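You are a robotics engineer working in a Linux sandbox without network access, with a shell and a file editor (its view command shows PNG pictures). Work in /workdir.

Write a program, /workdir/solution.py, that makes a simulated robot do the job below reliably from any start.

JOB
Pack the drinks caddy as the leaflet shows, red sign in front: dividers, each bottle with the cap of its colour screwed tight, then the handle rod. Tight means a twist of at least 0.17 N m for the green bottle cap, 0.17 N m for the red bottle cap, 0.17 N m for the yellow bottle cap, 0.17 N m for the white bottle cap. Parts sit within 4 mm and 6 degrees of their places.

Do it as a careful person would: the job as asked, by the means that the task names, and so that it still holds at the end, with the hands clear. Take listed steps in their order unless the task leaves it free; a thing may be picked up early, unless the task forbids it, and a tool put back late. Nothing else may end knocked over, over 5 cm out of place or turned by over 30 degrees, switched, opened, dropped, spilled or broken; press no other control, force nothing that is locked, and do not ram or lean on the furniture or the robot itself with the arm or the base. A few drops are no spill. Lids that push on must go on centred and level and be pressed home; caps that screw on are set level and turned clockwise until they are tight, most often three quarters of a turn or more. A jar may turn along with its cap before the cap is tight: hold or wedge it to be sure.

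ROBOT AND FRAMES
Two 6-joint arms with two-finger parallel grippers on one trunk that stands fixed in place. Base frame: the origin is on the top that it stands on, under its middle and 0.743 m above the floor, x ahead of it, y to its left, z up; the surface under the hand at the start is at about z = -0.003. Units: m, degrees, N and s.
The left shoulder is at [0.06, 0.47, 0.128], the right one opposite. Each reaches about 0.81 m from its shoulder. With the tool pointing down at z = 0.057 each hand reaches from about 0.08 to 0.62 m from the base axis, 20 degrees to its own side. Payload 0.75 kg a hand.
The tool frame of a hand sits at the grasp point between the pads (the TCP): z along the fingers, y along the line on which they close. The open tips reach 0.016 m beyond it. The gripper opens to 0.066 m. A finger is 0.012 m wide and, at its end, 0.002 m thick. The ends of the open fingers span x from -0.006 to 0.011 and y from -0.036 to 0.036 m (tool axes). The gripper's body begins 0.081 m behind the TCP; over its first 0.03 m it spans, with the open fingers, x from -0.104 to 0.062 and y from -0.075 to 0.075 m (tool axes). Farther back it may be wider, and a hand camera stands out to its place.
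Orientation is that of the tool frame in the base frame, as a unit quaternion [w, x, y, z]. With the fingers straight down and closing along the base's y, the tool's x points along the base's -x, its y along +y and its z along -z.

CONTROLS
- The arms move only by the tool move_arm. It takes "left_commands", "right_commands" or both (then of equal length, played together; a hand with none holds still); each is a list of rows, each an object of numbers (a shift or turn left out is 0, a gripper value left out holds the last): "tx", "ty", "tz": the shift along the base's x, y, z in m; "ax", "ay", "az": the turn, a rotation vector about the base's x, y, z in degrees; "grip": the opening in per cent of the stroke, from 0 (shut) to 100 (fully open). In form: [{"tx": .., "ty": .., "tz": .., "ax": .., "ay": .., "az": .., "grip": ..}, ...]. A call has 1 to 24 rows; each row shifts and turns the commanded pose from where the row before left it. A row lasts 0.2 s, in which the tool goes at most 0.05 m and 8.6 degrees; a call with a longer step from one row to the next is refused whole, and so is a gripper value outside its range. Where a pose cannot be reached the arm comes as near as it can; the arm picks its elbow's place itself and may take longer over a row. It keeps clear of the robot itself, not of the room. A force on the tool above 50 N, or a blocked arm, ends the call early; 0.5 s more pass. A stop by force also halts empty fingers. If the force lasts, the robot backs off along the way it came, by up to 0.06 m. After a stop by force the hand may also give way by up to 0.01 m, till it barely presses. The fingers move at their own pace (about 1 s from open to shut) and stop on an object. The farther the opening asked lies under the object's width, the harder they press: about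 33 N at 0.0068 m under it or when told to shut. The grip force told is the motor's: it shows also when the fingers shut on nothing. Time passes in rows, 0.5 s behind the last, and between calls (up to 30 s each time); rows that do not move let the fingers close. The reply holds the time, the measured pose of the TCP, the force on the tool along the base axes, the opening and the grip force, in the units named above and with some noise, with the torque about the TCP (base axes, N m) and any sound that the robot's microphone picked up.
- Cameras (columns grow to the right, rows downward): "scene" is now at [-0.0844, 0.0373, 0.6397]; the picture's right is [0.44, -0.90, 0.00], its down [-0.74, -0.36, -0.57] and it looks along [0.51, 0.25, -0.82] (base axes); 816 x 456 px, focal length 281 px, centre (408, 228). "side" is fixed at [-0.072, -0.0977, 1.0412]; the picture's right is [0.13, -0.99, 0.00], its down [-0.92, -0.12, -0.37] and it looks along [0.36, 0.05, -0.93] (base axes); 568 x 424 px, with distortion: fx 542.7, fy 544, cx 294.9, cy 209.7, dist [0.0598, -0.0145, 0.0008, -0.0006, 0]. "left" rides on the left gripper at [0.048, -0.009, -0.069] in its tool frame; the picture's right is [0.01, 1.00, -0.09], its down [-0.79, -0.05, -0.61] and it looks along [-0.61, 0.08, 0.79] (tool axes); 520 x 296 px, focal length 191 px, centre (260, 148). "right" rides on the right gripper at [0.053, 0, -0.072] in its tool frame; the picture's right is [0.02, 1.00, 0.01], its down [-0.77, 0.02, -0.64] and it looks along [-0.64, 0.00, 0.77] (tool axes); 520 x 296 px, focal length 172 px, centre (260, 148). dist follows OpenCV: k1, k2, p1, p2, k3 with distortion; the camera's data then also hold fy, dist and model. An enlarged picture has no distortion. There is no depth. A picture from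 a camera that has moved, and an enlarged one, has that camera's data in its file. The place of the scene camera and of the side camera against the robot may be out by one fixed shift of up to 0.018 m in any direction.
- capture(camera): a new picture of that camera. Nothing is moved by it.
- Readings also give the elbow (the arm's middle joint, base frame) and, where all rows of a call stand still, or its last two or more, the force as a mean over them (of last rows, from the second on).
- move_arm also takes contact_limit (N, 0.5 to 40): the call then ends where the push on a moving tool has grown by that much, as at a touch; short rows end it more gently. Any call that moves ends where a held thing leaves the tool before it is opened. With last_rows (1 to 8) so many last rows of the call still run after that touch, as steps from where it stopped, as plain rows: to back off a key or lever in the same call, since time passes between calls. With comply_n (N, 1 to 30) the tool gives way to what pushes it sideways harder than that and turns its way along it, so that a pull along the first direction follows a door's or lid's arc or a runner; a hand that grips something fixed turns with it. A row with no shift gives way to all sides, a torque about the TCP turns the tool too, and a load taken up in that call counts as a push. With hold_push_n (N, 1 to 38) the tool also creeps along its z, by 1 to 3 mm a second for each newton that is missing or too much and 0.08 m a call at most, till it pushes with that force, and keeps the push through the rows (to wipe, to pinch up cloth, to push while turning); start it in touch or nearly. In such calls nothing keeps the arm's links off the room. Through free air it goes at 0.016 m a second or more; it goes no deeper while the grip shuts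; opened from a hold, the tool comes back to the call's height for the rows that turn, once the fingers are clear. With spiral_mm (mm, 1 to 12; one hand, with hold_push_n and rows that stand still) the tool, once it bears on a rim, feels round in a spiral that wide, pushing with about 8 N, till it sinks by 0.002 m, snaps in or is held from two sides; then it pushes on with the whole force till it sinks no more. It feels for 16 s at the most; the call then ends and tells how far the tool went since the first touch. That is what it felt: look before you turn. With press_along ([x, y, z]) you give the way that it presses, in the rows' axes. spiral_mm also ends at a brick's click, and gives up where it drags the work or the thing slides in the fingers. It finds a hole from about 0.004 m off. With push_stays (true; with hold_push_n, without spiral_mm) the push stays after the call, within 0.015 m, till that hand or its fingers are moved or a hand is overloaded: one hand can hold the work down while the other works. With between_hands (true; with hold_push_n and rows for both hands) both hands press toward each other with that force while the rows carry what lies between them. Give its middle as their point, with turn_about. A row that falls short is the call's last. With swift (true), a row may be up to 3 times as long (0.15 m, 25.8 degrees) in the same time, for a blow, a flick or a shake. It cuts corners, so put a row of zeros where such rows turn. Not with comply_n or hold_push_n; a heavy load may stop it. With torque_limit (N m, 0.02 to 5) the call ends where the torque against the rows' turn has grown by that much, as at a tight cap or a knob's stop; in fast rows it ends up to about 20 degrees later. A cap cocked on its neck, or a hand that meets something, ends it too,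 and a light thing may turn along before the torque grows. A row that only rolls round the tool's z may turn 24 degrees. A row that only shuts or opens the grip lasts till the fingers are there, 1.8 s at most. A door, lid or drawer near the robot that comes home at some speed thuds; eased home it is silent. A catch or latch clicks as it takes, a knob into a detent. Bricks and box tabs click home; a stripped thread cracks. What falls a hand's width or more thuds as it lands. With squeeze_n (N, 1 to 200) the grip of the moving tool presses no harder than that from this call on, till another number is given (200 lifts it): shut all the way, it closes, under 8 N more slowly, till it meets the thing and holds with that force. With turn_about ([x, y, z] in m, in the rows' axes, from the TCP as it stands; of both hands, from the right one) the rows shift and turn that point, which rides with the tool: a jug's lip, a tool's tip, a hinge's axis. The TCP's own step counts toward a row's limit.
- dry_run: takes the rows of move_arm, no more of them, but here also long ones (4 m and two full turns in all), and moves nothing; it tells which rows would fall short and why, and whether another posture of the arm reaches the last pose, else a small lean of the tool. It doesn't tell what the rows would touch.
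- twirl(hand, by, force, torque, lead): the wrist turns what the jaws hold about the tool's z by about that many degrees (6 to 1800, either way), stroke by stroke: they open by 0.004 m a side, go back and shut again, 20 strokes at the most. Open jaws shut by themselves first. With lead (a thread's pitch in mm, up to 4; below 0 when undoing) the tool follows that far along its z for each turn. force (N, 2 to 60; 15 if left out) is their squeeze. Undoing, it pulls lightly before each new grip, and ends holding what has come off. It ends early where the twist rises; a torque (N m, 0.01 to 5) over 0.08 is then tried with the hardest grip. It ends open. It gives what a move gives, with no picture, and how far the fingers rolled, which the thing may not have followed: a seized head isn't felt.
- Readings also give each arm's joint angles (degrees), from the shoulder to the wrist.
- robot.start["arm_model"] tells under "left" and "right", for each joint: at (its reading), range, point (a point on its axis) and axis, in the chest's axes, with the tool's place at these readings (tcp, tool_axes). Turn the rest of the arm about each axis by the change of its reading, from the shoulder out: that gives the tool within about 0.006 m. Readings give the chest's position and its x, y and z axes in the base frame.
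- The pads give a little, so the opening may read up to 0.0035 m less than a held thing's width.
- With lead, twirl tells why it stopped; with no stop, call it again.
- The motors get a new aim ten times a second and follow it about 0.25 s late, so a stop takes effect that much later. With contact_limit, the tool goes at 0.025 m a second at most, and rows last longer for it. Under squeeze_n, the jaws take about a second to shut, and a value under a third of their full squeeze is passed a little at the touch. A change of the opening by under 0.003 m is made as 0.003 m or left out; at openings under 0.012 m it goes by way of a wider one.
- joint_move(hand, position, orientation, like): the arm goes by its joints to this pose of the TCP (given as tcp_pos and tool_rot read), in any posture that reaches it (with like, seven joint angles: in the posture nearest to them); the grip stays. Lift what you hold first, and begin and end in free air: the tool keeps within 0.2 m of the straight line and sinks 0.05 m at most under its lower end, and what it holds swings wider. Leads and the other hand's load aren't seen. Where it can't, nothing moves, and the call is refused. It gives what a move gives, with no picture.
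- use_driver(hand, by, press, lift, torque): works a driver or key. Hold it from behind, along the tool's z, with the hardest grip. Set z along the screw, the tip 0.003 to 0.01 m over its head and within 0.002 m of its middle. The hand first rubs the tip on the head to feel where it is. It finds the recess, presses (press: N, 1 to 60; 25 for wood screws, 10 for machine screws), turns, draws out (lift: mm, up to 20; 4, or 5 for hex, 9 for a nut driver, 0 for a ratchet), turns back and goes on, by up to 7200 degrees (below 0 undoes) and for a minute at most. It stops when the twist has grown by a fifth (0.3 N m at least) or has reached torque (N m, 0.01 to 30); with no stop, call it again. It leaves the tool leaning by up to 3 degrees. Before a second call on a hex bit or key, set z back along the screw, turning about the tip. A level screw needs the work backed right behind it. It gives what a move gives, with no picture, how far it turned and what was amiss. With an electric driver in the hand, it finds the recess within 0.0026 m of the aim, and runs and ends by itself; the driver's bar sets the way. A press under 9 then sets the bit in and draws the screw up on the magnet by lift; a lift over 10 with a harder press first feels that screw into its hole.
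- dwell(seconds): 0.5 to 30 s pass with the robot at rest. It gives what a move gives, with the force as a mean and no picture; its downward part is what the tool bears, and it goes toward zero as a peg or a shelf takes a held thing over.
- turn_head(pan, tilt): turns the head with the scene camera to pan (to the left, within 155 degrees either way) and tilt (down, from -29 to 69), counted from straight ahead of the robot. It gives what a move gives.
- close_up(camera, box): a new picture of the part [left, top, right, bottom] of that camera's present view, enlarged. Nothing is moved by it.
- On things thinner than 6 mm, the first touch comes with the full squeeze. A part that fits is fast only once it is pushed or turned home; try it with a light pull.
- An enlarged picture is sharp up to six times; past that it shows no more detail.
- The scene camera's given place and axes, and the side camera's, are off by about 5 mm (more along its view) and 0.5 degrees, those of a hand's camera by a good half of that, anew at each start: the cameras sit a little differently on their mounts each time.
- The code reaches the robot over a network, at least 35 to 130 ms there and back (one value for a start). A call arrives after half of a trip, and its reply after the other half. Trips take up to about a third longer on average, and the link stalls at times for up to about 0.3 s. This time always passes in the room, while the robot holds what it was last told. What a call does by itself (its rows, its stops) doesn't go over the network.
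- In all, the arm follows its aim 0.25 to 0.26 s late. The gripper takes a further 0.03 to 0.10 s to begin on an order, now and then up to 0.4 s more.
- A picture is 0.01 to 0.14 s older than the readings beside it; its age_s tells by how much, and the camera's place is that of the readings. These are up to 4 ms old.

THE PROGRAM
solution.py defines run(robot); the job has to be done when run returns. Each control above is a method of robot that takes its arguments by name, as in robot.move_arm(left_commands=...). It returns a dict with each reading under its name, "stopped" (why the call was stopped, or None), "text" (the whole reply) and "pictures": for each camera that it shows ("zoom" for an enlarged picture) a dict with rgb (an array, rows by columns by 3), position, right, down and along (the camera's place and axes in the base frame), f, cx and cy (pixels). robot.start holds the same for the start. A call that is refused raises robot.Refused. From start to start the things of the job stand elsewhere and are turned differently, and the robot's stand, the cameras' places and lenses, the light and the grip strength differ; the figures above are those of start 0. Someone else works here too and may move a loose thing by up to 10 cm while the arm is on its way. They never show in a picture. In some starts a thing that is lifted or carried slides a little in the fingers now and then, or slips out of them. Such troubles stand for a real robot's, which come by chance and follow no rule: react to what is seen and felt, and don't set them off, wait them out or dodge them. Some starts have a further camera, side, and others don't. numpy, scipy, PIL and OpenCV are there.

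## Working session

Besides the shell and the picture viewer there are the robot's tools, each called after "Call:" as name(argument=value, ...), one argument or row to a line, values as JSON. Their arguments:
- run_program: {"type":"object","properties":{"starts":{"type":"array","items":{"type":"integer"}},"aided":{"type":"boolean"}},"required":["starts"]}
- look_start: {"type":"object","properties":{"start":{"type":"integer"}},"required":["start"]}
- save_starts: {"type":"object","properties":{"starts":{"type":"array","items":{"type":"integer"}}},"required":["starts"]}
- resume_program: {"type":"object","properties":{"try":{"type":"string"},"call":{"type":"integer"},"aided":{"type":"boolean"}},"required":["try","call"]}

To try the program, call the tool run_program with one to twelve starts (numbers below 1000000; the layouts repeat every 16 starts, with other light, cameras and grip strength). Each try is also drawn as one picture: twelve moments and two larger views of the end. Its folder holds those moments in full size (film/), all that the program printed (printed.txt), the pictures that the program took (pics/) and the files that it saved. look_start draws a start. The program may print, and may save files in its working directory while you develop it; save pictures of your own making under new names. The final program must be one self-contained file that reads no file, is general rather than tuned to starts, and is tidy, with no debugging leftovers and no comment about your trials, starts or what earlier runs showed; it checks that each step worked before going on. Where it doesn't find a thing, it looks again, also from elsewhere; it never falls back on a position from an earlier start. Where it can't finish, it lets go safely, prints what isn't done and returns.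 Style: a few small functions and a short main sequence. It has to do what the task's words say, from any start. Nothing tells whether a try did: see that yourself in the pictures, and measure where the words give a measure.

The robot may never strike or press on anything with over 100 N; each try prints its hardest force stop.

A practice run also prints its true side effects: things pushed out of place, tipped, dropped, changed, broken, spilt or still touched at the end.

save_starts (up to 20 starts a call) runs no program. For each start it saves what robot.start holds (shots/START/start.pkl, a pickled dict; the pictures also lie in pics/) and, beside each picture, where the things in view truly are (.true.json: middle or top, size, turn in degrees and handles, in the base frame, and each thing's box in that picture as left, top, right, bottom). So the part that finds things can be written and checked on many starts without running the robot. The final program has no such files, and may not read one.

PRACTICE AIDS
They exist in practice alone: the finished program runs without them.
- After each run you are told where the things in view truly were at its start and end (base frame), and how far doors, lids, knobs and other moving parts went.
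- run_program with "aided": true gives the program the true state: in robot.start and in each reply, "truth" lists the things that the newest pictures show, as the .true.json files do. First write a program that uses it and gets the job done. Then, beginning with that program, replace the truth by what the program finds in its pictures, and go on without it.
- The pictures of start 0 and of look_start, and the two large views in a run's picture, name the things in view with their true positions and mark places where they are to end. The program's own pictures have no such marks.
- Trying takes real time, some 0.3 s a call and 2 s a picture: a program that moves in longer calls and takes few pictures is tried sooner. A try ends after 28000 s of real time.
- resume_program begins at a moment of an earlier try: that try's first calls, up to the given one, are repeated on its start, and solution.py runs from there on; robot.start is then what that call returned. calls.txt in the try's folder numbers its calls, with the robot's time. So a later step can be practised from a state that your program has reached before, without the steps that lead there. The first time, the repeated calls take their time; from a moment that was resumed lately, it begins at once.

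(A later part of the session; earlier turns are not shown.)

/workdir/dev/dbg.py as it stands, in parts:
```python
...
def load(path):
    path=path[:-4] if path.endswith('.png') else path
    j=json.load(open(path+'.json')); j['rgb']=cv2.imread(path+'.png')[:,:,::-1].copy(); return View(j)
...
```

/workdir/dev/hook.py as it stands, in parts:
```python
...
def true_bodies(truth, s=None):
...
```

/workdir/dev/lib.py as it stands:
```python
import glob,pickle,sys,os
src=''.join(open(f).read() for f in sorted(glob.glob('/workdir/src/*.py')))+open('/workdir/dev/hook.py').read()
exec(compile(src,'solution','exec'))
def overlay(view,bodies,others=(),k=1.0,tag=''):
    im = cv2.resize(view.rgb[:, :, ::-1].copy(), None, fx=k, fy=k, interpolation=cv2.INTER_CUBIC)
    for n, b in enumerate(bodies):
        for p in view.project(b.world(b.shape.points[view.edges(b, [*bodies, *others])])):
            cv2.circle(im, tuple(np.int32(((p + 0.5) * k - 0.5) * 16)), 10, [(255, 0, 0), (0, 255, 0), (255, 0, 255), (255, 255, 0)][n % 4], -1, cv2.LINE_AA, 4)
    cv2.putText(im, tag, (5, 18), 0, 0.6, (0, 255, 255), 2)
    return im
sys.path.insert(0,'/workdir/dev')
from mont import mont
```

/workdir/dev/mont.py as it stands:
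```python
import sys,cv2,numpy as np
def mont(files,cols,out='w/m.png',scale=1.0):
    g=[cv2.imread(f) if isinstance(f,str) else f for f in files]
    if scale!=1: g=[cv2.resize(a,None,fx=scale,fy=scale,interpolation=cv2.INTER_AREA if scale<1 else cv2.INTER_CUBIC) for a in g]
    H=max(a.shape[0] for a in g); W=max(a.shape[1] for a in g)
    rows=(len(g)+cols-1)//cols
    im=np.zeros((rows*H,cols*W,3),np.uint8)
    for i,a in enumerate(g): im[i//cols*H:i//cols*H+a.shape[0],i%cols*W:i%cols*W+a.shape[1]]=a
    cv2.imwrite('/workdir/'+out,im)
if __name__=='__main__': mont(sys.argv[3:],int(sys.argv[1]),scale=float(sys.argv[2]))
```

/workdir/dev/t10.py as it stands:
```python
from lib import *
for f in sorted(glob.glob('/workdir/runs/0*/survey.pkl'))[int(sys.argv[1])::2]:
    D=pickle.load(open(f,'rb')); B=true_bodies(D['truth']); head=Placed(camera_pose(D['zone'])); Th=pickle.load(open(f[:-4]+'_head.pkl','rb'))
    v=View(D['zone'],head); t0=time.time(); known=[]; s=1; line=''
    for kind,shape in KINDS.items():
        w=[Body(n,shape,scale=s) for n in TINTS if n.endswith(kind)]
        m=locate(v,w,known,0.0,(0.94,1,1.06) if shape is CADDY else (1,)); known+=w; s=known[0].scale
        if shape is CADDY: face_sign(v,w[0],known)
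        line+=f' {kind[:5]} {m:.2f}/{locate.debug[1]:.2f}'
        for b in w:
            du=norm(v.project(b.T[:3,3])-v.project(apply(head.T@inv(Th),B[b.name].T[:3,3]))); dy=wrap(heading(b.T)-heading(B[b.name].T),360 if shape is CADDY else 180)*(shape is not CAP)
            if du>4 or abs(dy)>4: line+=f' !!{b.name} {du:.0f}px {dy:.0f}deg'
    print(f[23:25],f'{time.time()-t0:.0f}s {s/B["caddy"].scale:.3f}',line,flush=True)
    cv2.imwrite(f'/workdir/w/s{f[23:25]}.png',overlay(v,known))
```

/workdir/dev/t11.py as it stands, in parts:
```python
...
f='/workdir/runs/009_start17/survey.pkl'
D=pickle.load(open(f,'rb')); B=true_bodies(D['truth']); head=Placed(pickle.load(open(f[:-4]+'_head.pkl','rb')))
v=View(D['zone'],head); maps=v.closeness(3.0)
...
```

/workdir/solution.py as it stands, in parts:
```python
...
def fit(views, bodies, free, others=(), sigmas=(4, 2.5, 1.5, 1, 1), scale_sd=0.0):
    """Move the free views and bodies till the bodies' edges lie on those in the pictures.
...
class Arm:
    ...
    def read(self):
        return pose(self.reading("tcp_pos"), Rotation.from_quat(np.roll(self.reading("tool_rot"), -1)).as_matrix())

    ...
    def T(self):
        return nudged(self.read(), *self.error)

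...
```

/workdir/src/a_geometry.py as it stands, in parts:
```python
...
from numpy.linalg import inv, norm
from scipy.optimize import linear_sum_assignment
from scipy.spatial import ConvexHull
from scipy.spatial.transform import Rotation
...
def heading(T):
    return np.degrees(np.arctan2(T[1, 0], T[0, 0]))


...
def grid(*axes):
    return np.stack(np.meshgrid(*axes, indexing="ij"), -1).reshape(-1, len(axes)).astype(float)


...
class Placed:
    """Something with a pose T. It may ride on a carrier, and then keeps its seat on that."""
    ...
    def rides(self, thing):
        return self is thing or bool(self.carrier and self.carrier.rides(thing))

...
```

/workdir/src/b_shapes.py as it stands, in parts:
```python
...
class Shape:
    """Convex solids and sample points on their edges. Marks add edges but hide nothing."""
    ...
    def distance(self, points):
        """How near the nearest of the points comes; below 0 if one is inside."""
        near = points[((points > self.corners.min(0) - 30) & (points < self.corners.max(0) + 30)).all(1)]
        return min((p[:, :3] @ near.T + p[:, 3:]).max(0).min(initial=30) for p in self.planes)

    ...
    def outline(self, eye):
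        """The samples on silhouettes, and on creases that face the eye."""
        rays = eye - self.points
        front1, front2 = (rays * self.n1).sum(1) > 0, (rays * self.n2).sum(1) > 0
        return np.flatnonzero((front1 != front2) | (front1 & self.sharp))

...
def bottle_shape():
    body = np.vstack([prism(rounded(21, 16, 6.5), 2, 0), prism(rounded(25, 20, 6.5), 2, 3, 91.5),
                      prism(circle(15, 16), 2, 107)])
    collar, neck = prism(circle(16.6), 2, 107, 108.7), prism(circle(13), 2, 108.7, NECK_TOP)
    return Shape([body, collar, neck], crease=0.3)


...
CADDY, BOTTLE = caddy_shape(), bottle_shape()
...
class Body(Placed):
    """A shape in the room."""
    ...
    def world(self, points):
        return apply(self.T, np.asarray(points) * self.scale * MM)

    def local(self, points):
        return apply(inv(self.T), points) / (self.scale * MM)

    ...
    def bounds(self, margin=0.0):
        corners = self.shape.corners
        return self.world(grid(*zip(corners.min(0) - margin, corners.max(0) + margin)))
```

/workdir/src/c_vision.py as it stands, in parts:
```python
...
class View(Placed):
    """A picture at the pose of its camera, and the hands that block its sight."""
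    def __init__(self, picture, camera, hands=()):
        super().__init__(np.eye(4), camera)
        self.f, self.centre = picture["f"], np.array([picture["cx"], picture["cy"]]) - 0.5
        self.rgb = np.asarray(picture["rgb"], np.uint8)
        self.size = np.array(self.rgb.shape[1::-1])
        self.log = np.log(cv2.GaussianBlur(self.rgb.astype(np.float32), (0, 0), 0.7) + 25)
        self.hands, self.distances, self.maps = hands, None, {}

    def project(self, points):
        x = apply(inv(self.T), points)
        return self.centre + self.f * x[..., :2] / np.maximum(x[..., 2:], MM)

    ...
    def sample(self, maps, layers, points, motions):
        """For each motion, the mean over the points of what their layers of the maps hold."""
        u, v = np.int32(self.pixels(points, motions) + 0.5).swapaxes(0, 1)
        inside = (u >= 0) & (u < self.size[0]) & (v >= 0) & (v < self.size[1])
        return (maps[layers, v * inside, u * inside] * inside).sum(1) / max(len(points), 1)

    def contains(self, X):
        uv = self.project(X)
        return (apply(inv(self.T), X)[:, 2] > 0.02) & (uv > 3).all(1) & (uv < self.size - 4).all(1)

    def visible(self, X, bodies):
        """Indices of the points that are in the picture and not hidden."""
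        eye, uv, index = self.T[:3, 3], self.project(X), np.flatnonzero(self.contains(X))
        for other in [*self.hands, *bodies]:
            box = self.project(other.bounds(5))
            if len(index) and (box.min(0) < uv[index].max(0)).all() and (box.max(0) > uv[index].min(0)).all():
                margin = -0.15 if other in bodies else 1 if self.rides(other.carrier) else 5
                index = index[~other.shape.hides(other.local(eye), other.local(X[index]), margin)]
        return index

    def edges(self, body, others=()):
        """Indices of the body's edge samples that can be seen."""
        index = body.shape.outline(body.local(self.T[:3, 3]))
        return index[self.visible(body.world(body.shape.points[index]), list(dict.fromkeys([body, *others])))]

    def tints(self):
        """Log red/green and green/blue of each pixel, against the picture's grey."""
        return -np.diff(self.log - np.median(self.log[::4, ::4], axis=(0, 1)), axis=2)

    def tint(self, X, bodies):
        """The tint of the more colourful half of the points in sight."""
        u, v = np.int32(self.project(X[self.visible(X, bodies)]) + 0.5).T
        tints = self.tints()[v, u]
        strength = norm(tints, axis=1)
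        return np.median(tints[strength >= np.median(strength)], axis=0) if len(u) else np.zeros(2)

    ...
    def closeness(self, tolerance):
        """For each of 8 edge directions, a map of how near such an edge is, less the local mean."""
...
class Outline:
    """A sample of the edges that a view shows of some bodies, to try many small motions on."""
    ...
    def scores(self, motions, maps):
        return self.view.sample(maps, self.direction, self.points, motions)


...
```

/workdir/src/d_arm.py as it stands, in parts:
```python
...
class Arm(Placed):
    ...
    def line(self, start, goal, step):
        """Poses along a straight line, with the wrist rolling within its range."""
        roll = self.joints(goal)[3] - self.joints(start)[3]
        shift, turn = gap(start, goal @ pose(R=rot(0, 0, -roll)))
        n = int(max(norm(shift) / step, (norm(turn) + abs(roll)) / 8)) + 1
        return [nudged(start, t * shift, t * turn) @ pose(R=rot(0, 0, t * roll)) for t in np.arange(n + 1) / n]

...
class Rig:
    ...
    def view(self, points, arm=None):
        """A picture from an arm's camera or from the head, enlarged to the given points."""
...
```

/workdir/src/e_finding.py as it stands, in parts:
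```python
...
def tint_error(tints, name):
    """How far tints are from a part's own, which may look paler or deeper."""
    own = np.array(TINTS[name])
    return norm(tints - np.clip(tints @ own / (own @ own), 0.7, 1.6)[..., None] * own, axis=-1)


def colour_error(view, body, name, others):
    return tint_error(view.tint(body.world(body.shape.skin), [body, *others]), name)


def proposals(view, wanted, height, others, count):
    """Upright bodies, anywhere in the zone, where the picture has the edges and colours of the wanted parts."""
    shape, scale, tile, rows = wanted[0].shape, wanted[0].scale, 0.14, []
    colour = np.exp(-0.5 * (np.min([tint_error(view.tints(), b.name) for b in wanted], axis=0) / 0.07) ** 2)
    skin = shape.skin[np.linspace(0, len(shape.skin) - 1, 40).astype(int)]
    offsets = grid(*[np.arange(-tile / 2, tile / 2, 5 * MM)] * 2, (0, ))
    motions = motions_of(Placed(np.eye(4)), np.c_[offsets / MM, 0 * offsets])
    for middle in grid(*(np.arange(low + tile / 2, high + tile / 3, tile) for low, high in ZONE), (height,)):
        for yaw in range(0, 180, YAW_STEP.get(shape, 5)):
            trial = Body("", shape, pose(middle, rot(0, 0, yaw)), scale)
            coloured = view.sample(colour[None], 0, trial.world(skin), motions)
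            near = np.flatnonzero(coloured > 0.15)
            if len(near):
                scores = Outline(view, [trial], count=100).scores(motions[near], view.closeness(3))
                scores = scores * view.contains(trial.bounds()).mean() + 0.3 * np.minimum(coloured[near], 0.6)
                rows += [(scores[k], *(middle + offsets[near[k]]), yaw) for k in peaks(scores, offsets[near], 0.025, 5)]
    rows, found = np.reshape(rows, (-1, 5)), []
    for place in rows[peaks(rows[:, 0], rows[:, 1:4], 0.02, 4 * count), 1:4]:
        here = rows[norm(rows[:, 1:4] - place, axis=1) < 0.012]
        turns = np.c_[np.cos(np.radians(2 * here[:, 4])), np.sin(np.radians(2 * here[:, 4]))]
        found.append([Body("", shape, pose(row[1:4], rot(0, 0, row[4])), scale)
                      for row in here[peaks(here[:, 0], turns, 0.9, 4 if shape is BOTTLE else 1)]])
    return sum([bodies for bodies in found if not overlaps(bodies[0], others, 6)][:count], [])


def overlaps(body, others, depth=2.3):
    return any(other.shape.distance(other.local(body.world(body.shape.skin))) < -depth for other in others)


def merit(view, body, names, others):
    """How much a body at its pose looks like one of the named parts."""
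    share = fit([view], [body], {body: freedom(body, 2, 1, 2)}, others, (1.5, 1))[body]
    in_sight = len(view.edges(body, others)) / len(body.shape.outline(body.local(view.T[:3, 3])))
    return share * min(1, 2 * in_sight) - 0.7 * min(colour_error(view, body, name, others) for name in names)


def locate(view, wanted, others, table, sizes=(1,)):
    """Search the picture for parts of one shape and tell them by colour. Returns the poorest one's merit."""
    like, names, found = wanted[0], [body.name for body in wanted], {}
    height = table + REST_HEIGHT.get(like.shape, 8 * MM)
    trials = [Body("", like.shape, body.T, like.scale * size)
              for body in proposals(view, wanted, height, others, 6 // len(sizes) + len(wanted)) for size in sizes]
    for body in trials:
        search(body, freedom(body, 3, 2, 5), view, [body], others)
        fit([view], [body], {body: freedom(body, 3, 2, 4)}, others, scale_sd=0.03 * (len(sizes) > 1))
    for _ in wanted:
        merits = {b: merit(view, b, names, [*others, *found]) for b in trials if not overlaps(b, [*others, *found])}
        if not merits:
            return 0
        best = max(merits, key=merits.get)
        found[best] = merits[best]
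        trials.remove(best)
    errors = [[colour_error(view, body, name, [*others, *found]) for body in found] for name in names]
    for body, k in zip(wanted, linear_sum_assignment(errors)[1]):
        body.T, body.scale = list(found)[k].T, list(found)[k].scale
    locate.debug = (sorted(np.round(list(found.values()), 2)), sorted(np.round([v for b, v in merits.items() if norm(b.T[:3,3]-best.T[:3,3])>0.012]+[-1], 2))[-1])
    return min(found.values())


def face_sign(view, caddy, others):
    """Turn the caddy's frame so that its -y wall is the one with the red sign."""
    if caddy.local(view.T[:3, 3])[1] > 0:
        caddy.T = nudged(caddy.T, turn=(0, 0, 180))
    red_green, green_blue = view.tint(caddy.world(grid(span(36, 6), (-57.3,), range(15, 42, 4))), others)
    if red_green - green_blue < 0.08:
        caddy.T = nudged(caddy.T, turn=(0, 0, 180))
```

View /workdir/w/m.png

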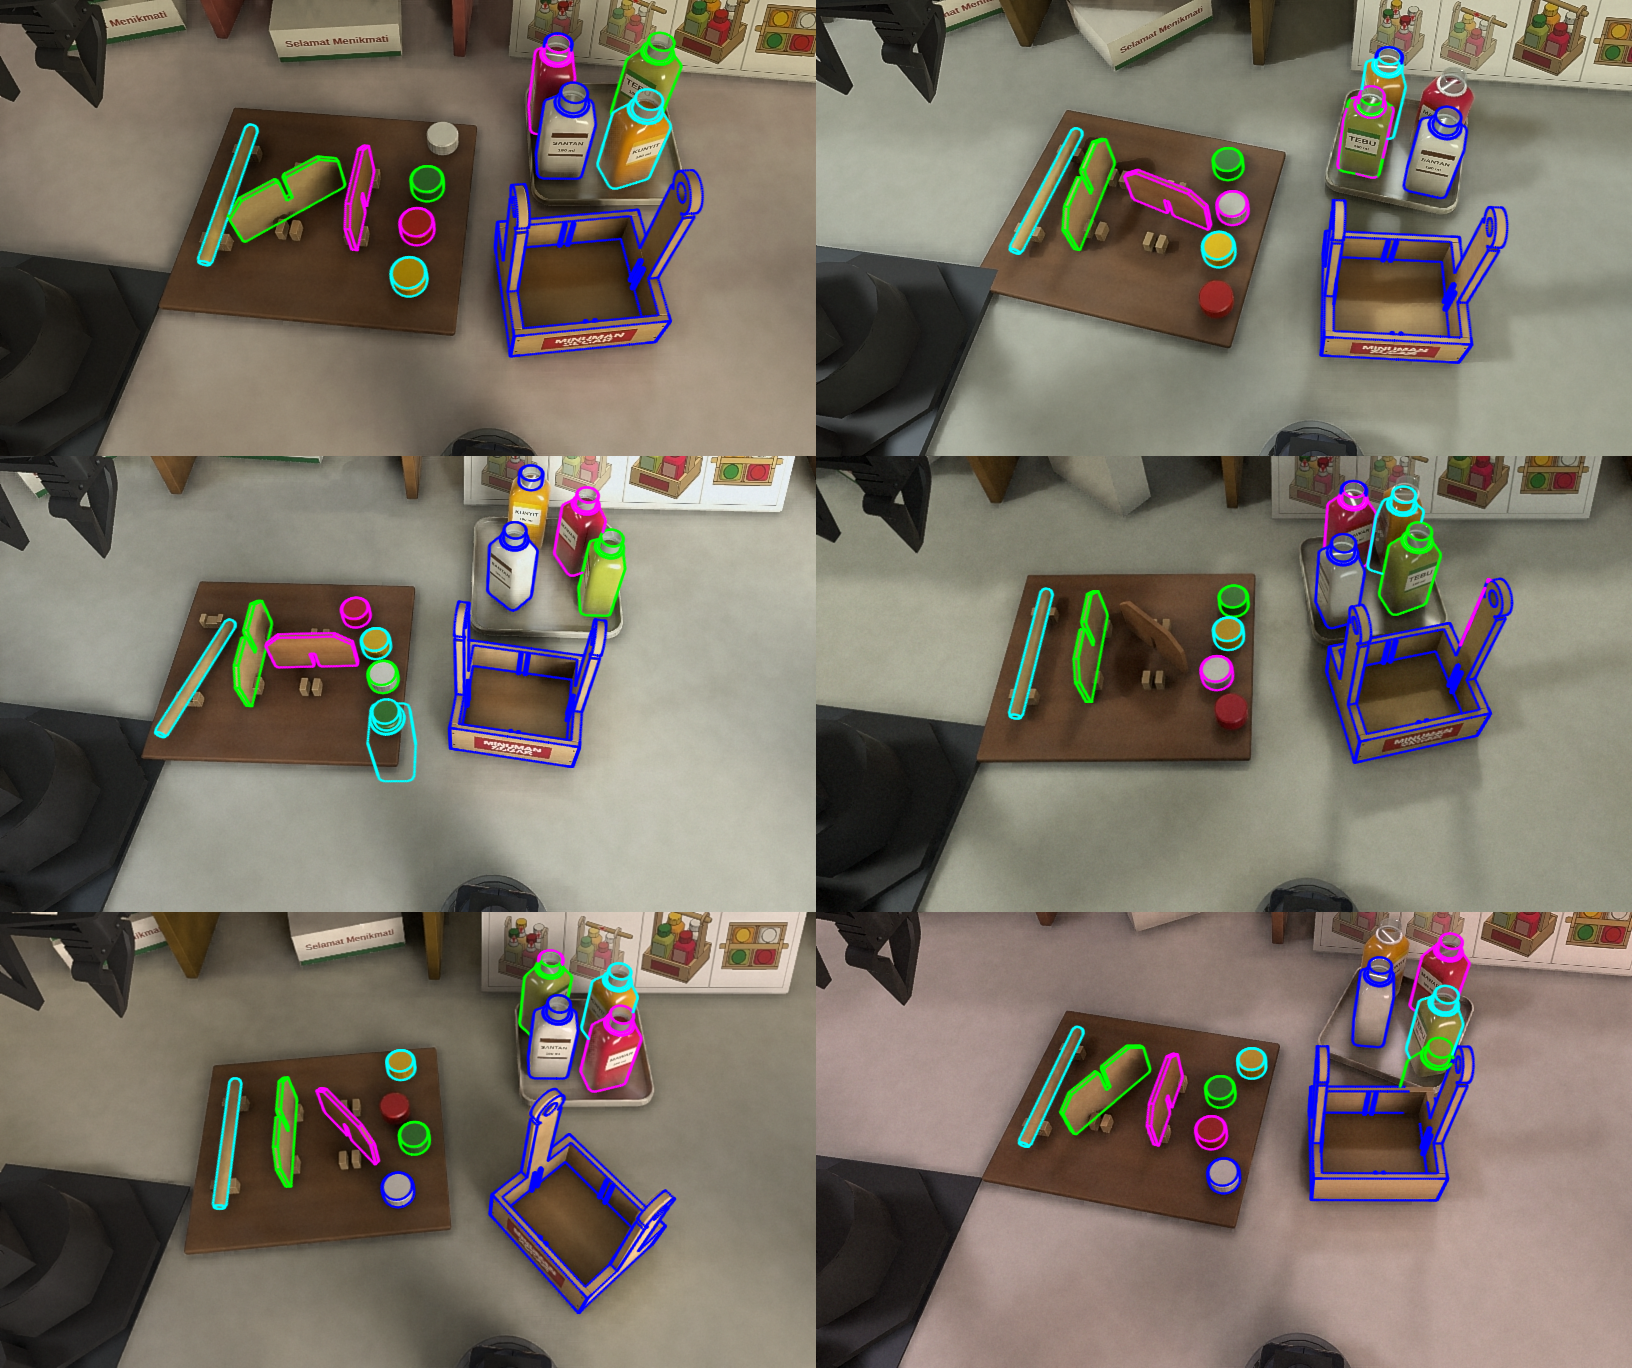

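```bash
cd /workdir/dev && cat > t12.py <<'E'
from lib import *
acc={}
for f in sorted(glob.glob('/workdir/runs/0*/survey.pkl')):
    D=pickle.load(open(f,'rb')); B=true_bodies(D['truth']); head=Placed(pickle.load(open(f[:-4]+'_head.pkl','rb')))
    v=View(D['zone'],head); bs=list(B.values())
    for n,b in B.items():
        if b.shape is not BOTTLE: continue
        fit([v],[b],{b:[1,1,0.5,0.1,0.1,0.3]},bs)
        e=b.local(v.T[:3,3]); sg=np.sign(e[1])
        if abs(e[1])/norm(e[:2])<0.7: continue
        P=grid(np.arange(-30,30,0.25),(20.2*sg,),np.arange(100,0,-0.25)); P[:,0]*=-sg; X=b.world(P)
        ok=np.zeros(len(X)); ok[v.visible(X,[o for o in bs if o is not b])]=1
        im=cv2.remap(v.rgb.astype(np.float32),np.float32(v.project(X).reshape(240,400,2).swapaxes(0,1)),None,cv2.INTER_CUBIC); ok=ok.reshape(240,400).T[...,None]
        a=acc.setdefault(n,[0,1e-6]); a[0]=a[0]+im*ok; a[1]=a[1]+ok
ims=[]
for n,(a,w) in acc.items():
    im=np.uint8(np.clip(a/w*1.2,0,255))[:,:,::-1].copy()
    for z in range(10,100,10): cv2.line(im,(0,400-4*z),(12,400-4*z),(255,0,0)); cv2.putText(im,str(z),(12,404-4*z),0,0.35,(255,0,0))
    for x in range(-25,30,5): cv2.line(im,(120+4*x,0),(120+4*x,8+6*(x%10==0)),(255,0,0))
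    ims.append(im)
mont(ims,4,scale=1.3)
E
python3 t12.py && echo ok
```

```text
ok
```

View /workdir/w/m.png

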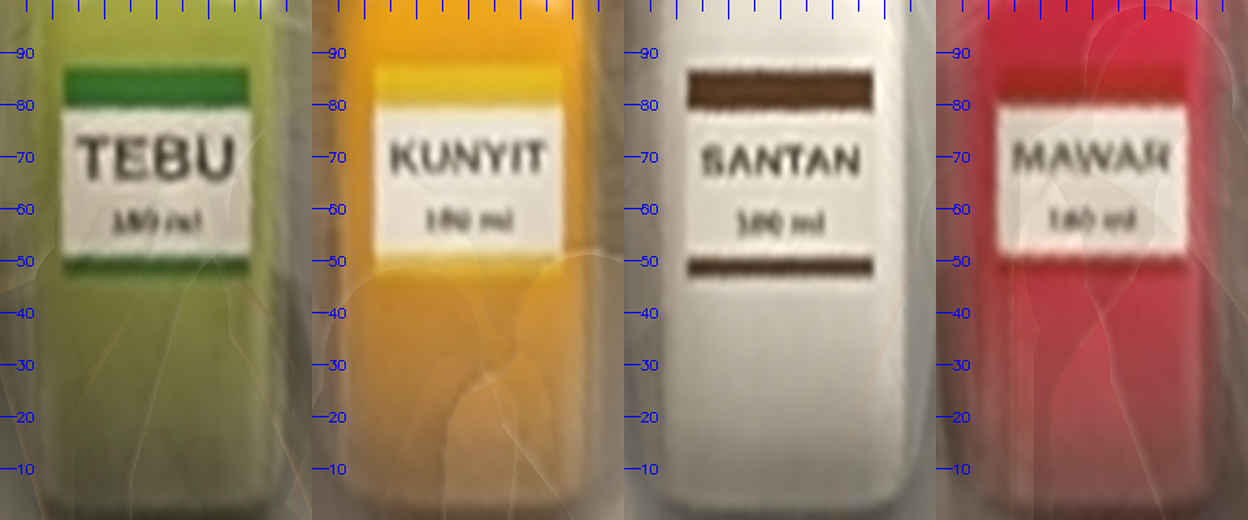

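```bash
cd /workdir && python3 - <<'E'
s=open('src/b_shapes.py').read()
s=s.replace("    return Shape([body, collar, neck], crease=0.3)","    label = grid((-18, 18), (-20.1, 20.1), (51, 79.3))\n    return Shape([body, collar, neck], [label], crease=0.3)")
open('src/b_shapes.py','w').write(s)
s=open('src/c_vision.py').read()
s=s.replace('''    def visible(self, X, bodies):
        """Indices of the points that are in the picture and not hidden."""''','''    def visible(self, X, bodies):
        """Indices of the points of the first body that are in the picture and not hidden."""''')
s=s.replace("margin = -0.15 if other in bodies else 1 if self.rides(other.carrier) else 5","margin = -0.15 if other is bodies[0] else self.margin if other in bodies or self.rides(other.carrier) else 5")
s=s.replace("self.hands, self.distances, self.maps = hands, None, {}","self.hands, self.distances, self.maps, self.margin = hands, None, {}, 0.7")
open('src/c_vision.py','w').write(s)
s=open('src/e_finding.py').read()
s=s.replace('''    return any(other.shape.distance(other.local(body.world(body.shape.skin))) < -depth for other in others)''','''    points = body.world(np.vstack([body.shape.skin, body.shape.corners.mean(0)]))
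    return any(other.shape.distance(other.local(points)) < -depth for other in others)''')
s=s.replace("return share * min(1, 2 * in_sight)","return share * min(1, 2.2 * in_sight)")
s=s.replace('''def proposals(view, wanted, height, others, count):
    """Upright bodies, anywhere in the zone, where the picture has the edges and colours of the wanted parts."""
    shape, scale, tile, rows = wanted[0].shape, wanted[0].scale, 0.14, []
    colour = np.exp(-0.5 * (np.min([tint_error(view.tints(), b.name) for b in wanted], axis=0) / 0.07) ** 2)
''','''def proposals(view, part, height, others, count):
    """Upright bodies, anywhere in the zone, where the picture has the part's edges and colour."""
    shape, scale, tile, rows = part.shape, part.scale, 0.14, []
    colour = np.exp(-0.5 * (tint_error(view.tints(), part.name) / 0.07) ** 2)
''')
s=s.replace("    return sum([bodies for bodies in found if not overlaps(bodies[0], others, 6)][:count], [])","    found = [bodies for bodies in found if in_sight(view, bodies[0], others) > 0.5 and not overlaps(bodies[0], others, 6)]\n    return sum(found[:count], [])")
s=s.replace("0.02, 4 * count)","0.02, 8 * count)")
s=s.replace('''    in_sight = len(view.edges(body, others)) / len(body.shape.outline(body.local(view.T[:3, 3])))
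    return share * min(1, 2.2 * in_sight) -''','''    return share * min(1, 0.5 + in_sight(view, body, others)) -''')
s=s.replace('''def merit(''','''def in_sight(view, body, others):
    return len(view.edges(body, others)) / max(len(view.edges(body)), 1)


def merit(''')
s=s.replace('''    trials = [Body("", like.shape, body.T, like.scale * size)
              for body in proposals(view, wanted, height, others, 6 // len(sizes) + len(wanted)) for size in sizes]''','''    trials = [Body(part.name, part.shape, body.T, part.scale * size) for part in wanted for size in sizes
              for body in proposals(view, part, height, others, 3)]''').replace('''for part in wanted for size in sizes
              for body in proposals(view, part, height, others, 3)]''','''for part in wanted
              for body in proposals(view, part, height, others, 4 - len(sizes) // 2) for size in sizes]''')
i=s.index('    for _ in wanted:'); j=s.index('def face_sign')
s=s[:i]+'''    dbg = []
    for _ in wanted:
        merits = {b: merit(view, b, [*others, *found]) for b in trials if not overlaps(b, [*others, *found])}
        if not merits:
            return 0
        best = max(merits, key=merits.get)
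        part = next(part for part in wanted if part.name == best.name)
        part.T, part.scale, found[part] = best.T, best.scale, merits[best]
        trials = [b for b in trials if b.name != best.name]
        dbg.append(max([v for b, v in merits.items() if b.name==best.name and norm(b.T[:3,3]-best.T[:3,3])>0.012]+[-1]))
    locate.debug = (0, max(dbg))
    return min(found.values())


'''+s[j:]
s=s.replace("def merit(view, body, names, others):","def merit(view, body, others):").replace("looks like one of the named parts","looks like the part that it is named for")
s=s.replace("0.7 * min(colour_error(view, body, name, others) for name in names)","colour_error(view, body, others)")
s=s.replace("def colour_error(view, body, name, others):","def colour_error(view, body, others):").replace("[body, *others]), name)","[body, *others]), body.name)")
s=s.replace("like, names, found = wanted[0], [body.name for body in wanted], {}","like, found = wanted[0], {}")
s=s.replace("range(15, 42, 4))), others)","range(15, 42, 4))), [caddy])").replace("def face_sign(view, caddy, others):","def face_sign(view, caddy):")
open('src/e_finding.py','w').write(s)
s=open('src/a_geometry.py').read()
s=s.replace("from scipy.optimize import linear_sum_assignment\n","")
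open('src/a_geometry.py','w').write(s)
E
cd dev; sed -i 's/face_sign(v,w\[0\],known)/face_sign(v,w[0])/' t10.py; export OMP_NUM_THREADS=1 OPENBLAS_NUM_THREADS=1; (python3 t10.py 0 & python3 t10.py 1; wait)
```

```text
17 26s 1.004  caddy 0.74/0.34 bottl 0.62/0.45 cap 0.62/0.32 long  0.65/0.41 short 0.57/-1.00 rod 0.78/-1.00
16 26s 0.999  caddy 0.65/0.65 bottl 0.64/0.37 !!green bottle 1px 75deg cap 0.64/0.27 long  0.73/-1.00 short 0.60/-1.00 rod 0.84/0.69
19 27s 0.993  caddy 0.59/0.21 bottl 0.49/0.44 cap 0.57/0.46 long  0.58/0.47 short 0.60/0.57 !!short divider 68px -41deg rod 0.83/0.65
18 28s 0.990  caddy 0.62/0.24 bottl 0.63/0.39 cap 0.64/0.50 long  0.65/0.30 short 0.61/0.31 rod 0.73/0.57
21 26s 1.010  caddy 0.64/0.28 !!caddy 0px 180deg bottl 0.55/0.44 cap 0.60/0.26 long  0.63/-1.00 short 0.59/-1.00 rod 0.82/-1.00
20 26s 1.007  caddy 0.63/0.27 bottl 0.21/0.41 !!yellow bottle 304px 49deg cap 0.62/0.45 long  0.25/-1.00 !!long divider 297px -10deg short 0.68/0.18 rod 0.81/0.64
23 26s 1.007  caddy 0.74/0.73 bottl 0.67/0.41 cap 0.62/0.43 long  0.63/0.42 short 0.58/0.44 rod 0.85/0.68
22 26s 0.989  caddy 0.73/0.26 bottl 0.00/0.26 !!white bottle 414px -26deg cap 0.60/0.50 long  0.70/0.50 short 0.52/-1.00 rod 0.84/0.63
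25 25s 0.998  caddy 0.70/0.30 bottl 0.00/0.30 !!red bottle 0px -4deg !!yellow bottle 407px -17deg cap 0.52/0.46 long  0.64/-1.00 short 0.62/0.24 rod 0.77/0.59
24 26s 1.003  caddy 0.65/0.26 bottl 0.14/0.44 !!yellow bottle 232px 32deg cap 0.61/0.34 long  0.66/0.48 short 0.62/0.29 rod 0.80/0.33
28 27s 1.002  caddy 0.64/0.24 bottl 0.63/0.47 cap 0.57/0.34 long  0.56/0.49 short 0.66/0.21 rod 0.82/0.65
26 27s 1.009  caddy 0.78/0.30 bottl 0.24/0.41 !!yellow bottle 195px -24deg cap 0.61/0.35 long  0.68/-1.00 short 0.74/-1.00 rod 0.84/0.60
29 27s 1.008  caddy 0.69/0.69 bottl 0.21/0.49 !!yellow bottle 264px 34deg cap 0.65/0.43 long  0.12/-1.00 !!long divider 87px -48deg short 0.53/0.19 rod 0.83/0.63
30 29s 0.994  caddy 0.58/0.28 bottl 0.57/0.46 cap 0.56/0.28 long  0.62/0.25 short 0.60/0.28 rod 0.81/0.38
31 27s 1.018  caddy 0.71/0.71 bottl 0.55/0.43 cap 0.61/0.35 long  0.64/0.16 short 0.72/0.35 rod 0.83/0.63
```

```bash
cd /workdir/dev && cat > t11.py <<'E'
from lib import *
for s,n in ((20,'yellow bottle'),(22,'white bottle'),(24,'yellow bottle'),(26,'yellow bottle'),(25,'yellow bottle'),(19,'short divider')):
    f=glob.glob(f'/workdir/runs/0*_start{s}/survey.pkl')[0]
    D=pickle.load(open(f,'rb')); B=true_bodies(D['truth']); head=Placed(pickle.load(open(f[:-4]+'_head.pkl','rb')))
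    v=View(D['zone'],head); maps=v.closeness(3); b=B[n]; I=np.eye(4)[None]
    colour = np.exp(-0.5 * (tint_error(v.tints(), n) / 0.07) ** 2); skin = b.shape.skin[np.linspace(0, len(b.shape.skin) - 1, 40).astype(int)]
    d=lambda p:(p.T[:3,3],round(heading(p.T)),Outline(v,[p],count=100).scores(I,maps),v.sample(colour[None],0,p.world(skin),I),v.contains(p.bounds()).mean())
    print(s,n,*d(b))
    for p in proposals(v,b,b.T[2,3],[B['caddy']],3)[::4 if 'bot' in n else 1]: print('   ',*d(p))
rows={}
for f in sorted(glob.glob('/workdir/runs/0*/survey.pkl')):
    D=pickle.load(open(f,'rb')); B=true_bodies(D['truth']); v=View(D['zone'],Placed(pickle.load(open(f[:-4]+'_head.pkl','rb'))))
    for n,b in B.items():
        if b.shape is BOTTLE:
            P=b.shape.skin; P=P[(P[:,2]>86)&(P[:,2]<102)]; rows.setdefault(n,[]).append(v.tint(b.world(P),[b,*[o for o in B.values() if o is not b]]))
for n,r in rows.items(): r=np.array(r); print(n,len(r),r.mean(0),r.min(0),r.max(0))
E
python3 t11.py
```

```text
20 yellow bottle [0.48 0.01 0.  ] -94 [0.51] [0.22] 0.875
    [0.4  0.02 0.  ] 45 [0.35] [0.18] 1.0
    [0.44 0.02 0.  ] 120 [0.21] [0.17] 1.0
    [ 0.21 -0.03  0.  ] 60 [0.18] [0.34] 1.0
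22 white bottle [ 0.48 -0.08 -0.  ] -154 [0.43] [0.62] 0.875
    [ 0.43 -0.01 -0.  ] 90 [0.45] [0.47] 1.0
    [ 0.42 -0.08 -0.  ] 90 [0.41] [0.47] 1.0
    [ 0.45 -0.03 -0.  ] 135 [0.29] [0.61] 1.0
24 yellow bottle [ 0.49 -0.02  0.  ] 91 [0.47] [0.21] 0.875
    [ 0.17 -0.01  0.  ] 0 [0.3] [0.66] 1.0
    [ 0.17 -0.03  0.  ] 45 [0.27] [0.6] 1.0
    [ 0.19 -0.01  0.  ] 90 [0.25] [0.59] 1.0
26 yellow bottle [ 0.47 -0.1   0.  ] -163 [0.45] [0.14] 1.0
    [ 0.18 -0.01  0.  ] 60 [0.26] [0.86] 1.0
    [0.16 0.01 0.  ] 120 [0.26] [0.74] 1.0
    [0.2  0.01 0.  ] 0 [0.29] [0.78] 1.0
25 yellow bottle [ 0.47 -0.06 -0.  ] 17 [0.43] [0.16] 1.0
    [ 0.29 -0.02 -0.  ] 0 [0.33] [0.52] 1.0
    [ 0.23 -0.04 -0.  ] 30 [0.26] [0.8] 1.0
    [ 0.23 -0.1  -0.  ] 120 [0.22] [0.77] 1.0
19 short divider [0.31 0.17 0.01] 75 [0.53] [0.77] 1.0
    [0.31 0.17 0.01] 75 [0.48] [0.76] 1.0
    [0.33 0.25 0.01] 35 [0.44] [0.49] 1.0
    [0.28 0.22 0.01] 35 [0.34] [0.53] 1.0
green bottle 15 [-0.06  0.58] [-0.09  0.45] [-0.02  0.67]
red bottle 15 [ 1.03 -0.31] [ 0.8  -0.44] [ 1.24 -0.11]
yellow bottle 15 [0.26 0.98] [0.22 0.69] [0.3  1.47]
white bottle 15 [ 0.01 -0.02] [-0.06 -0.1 ] [0.13 0.03]
```

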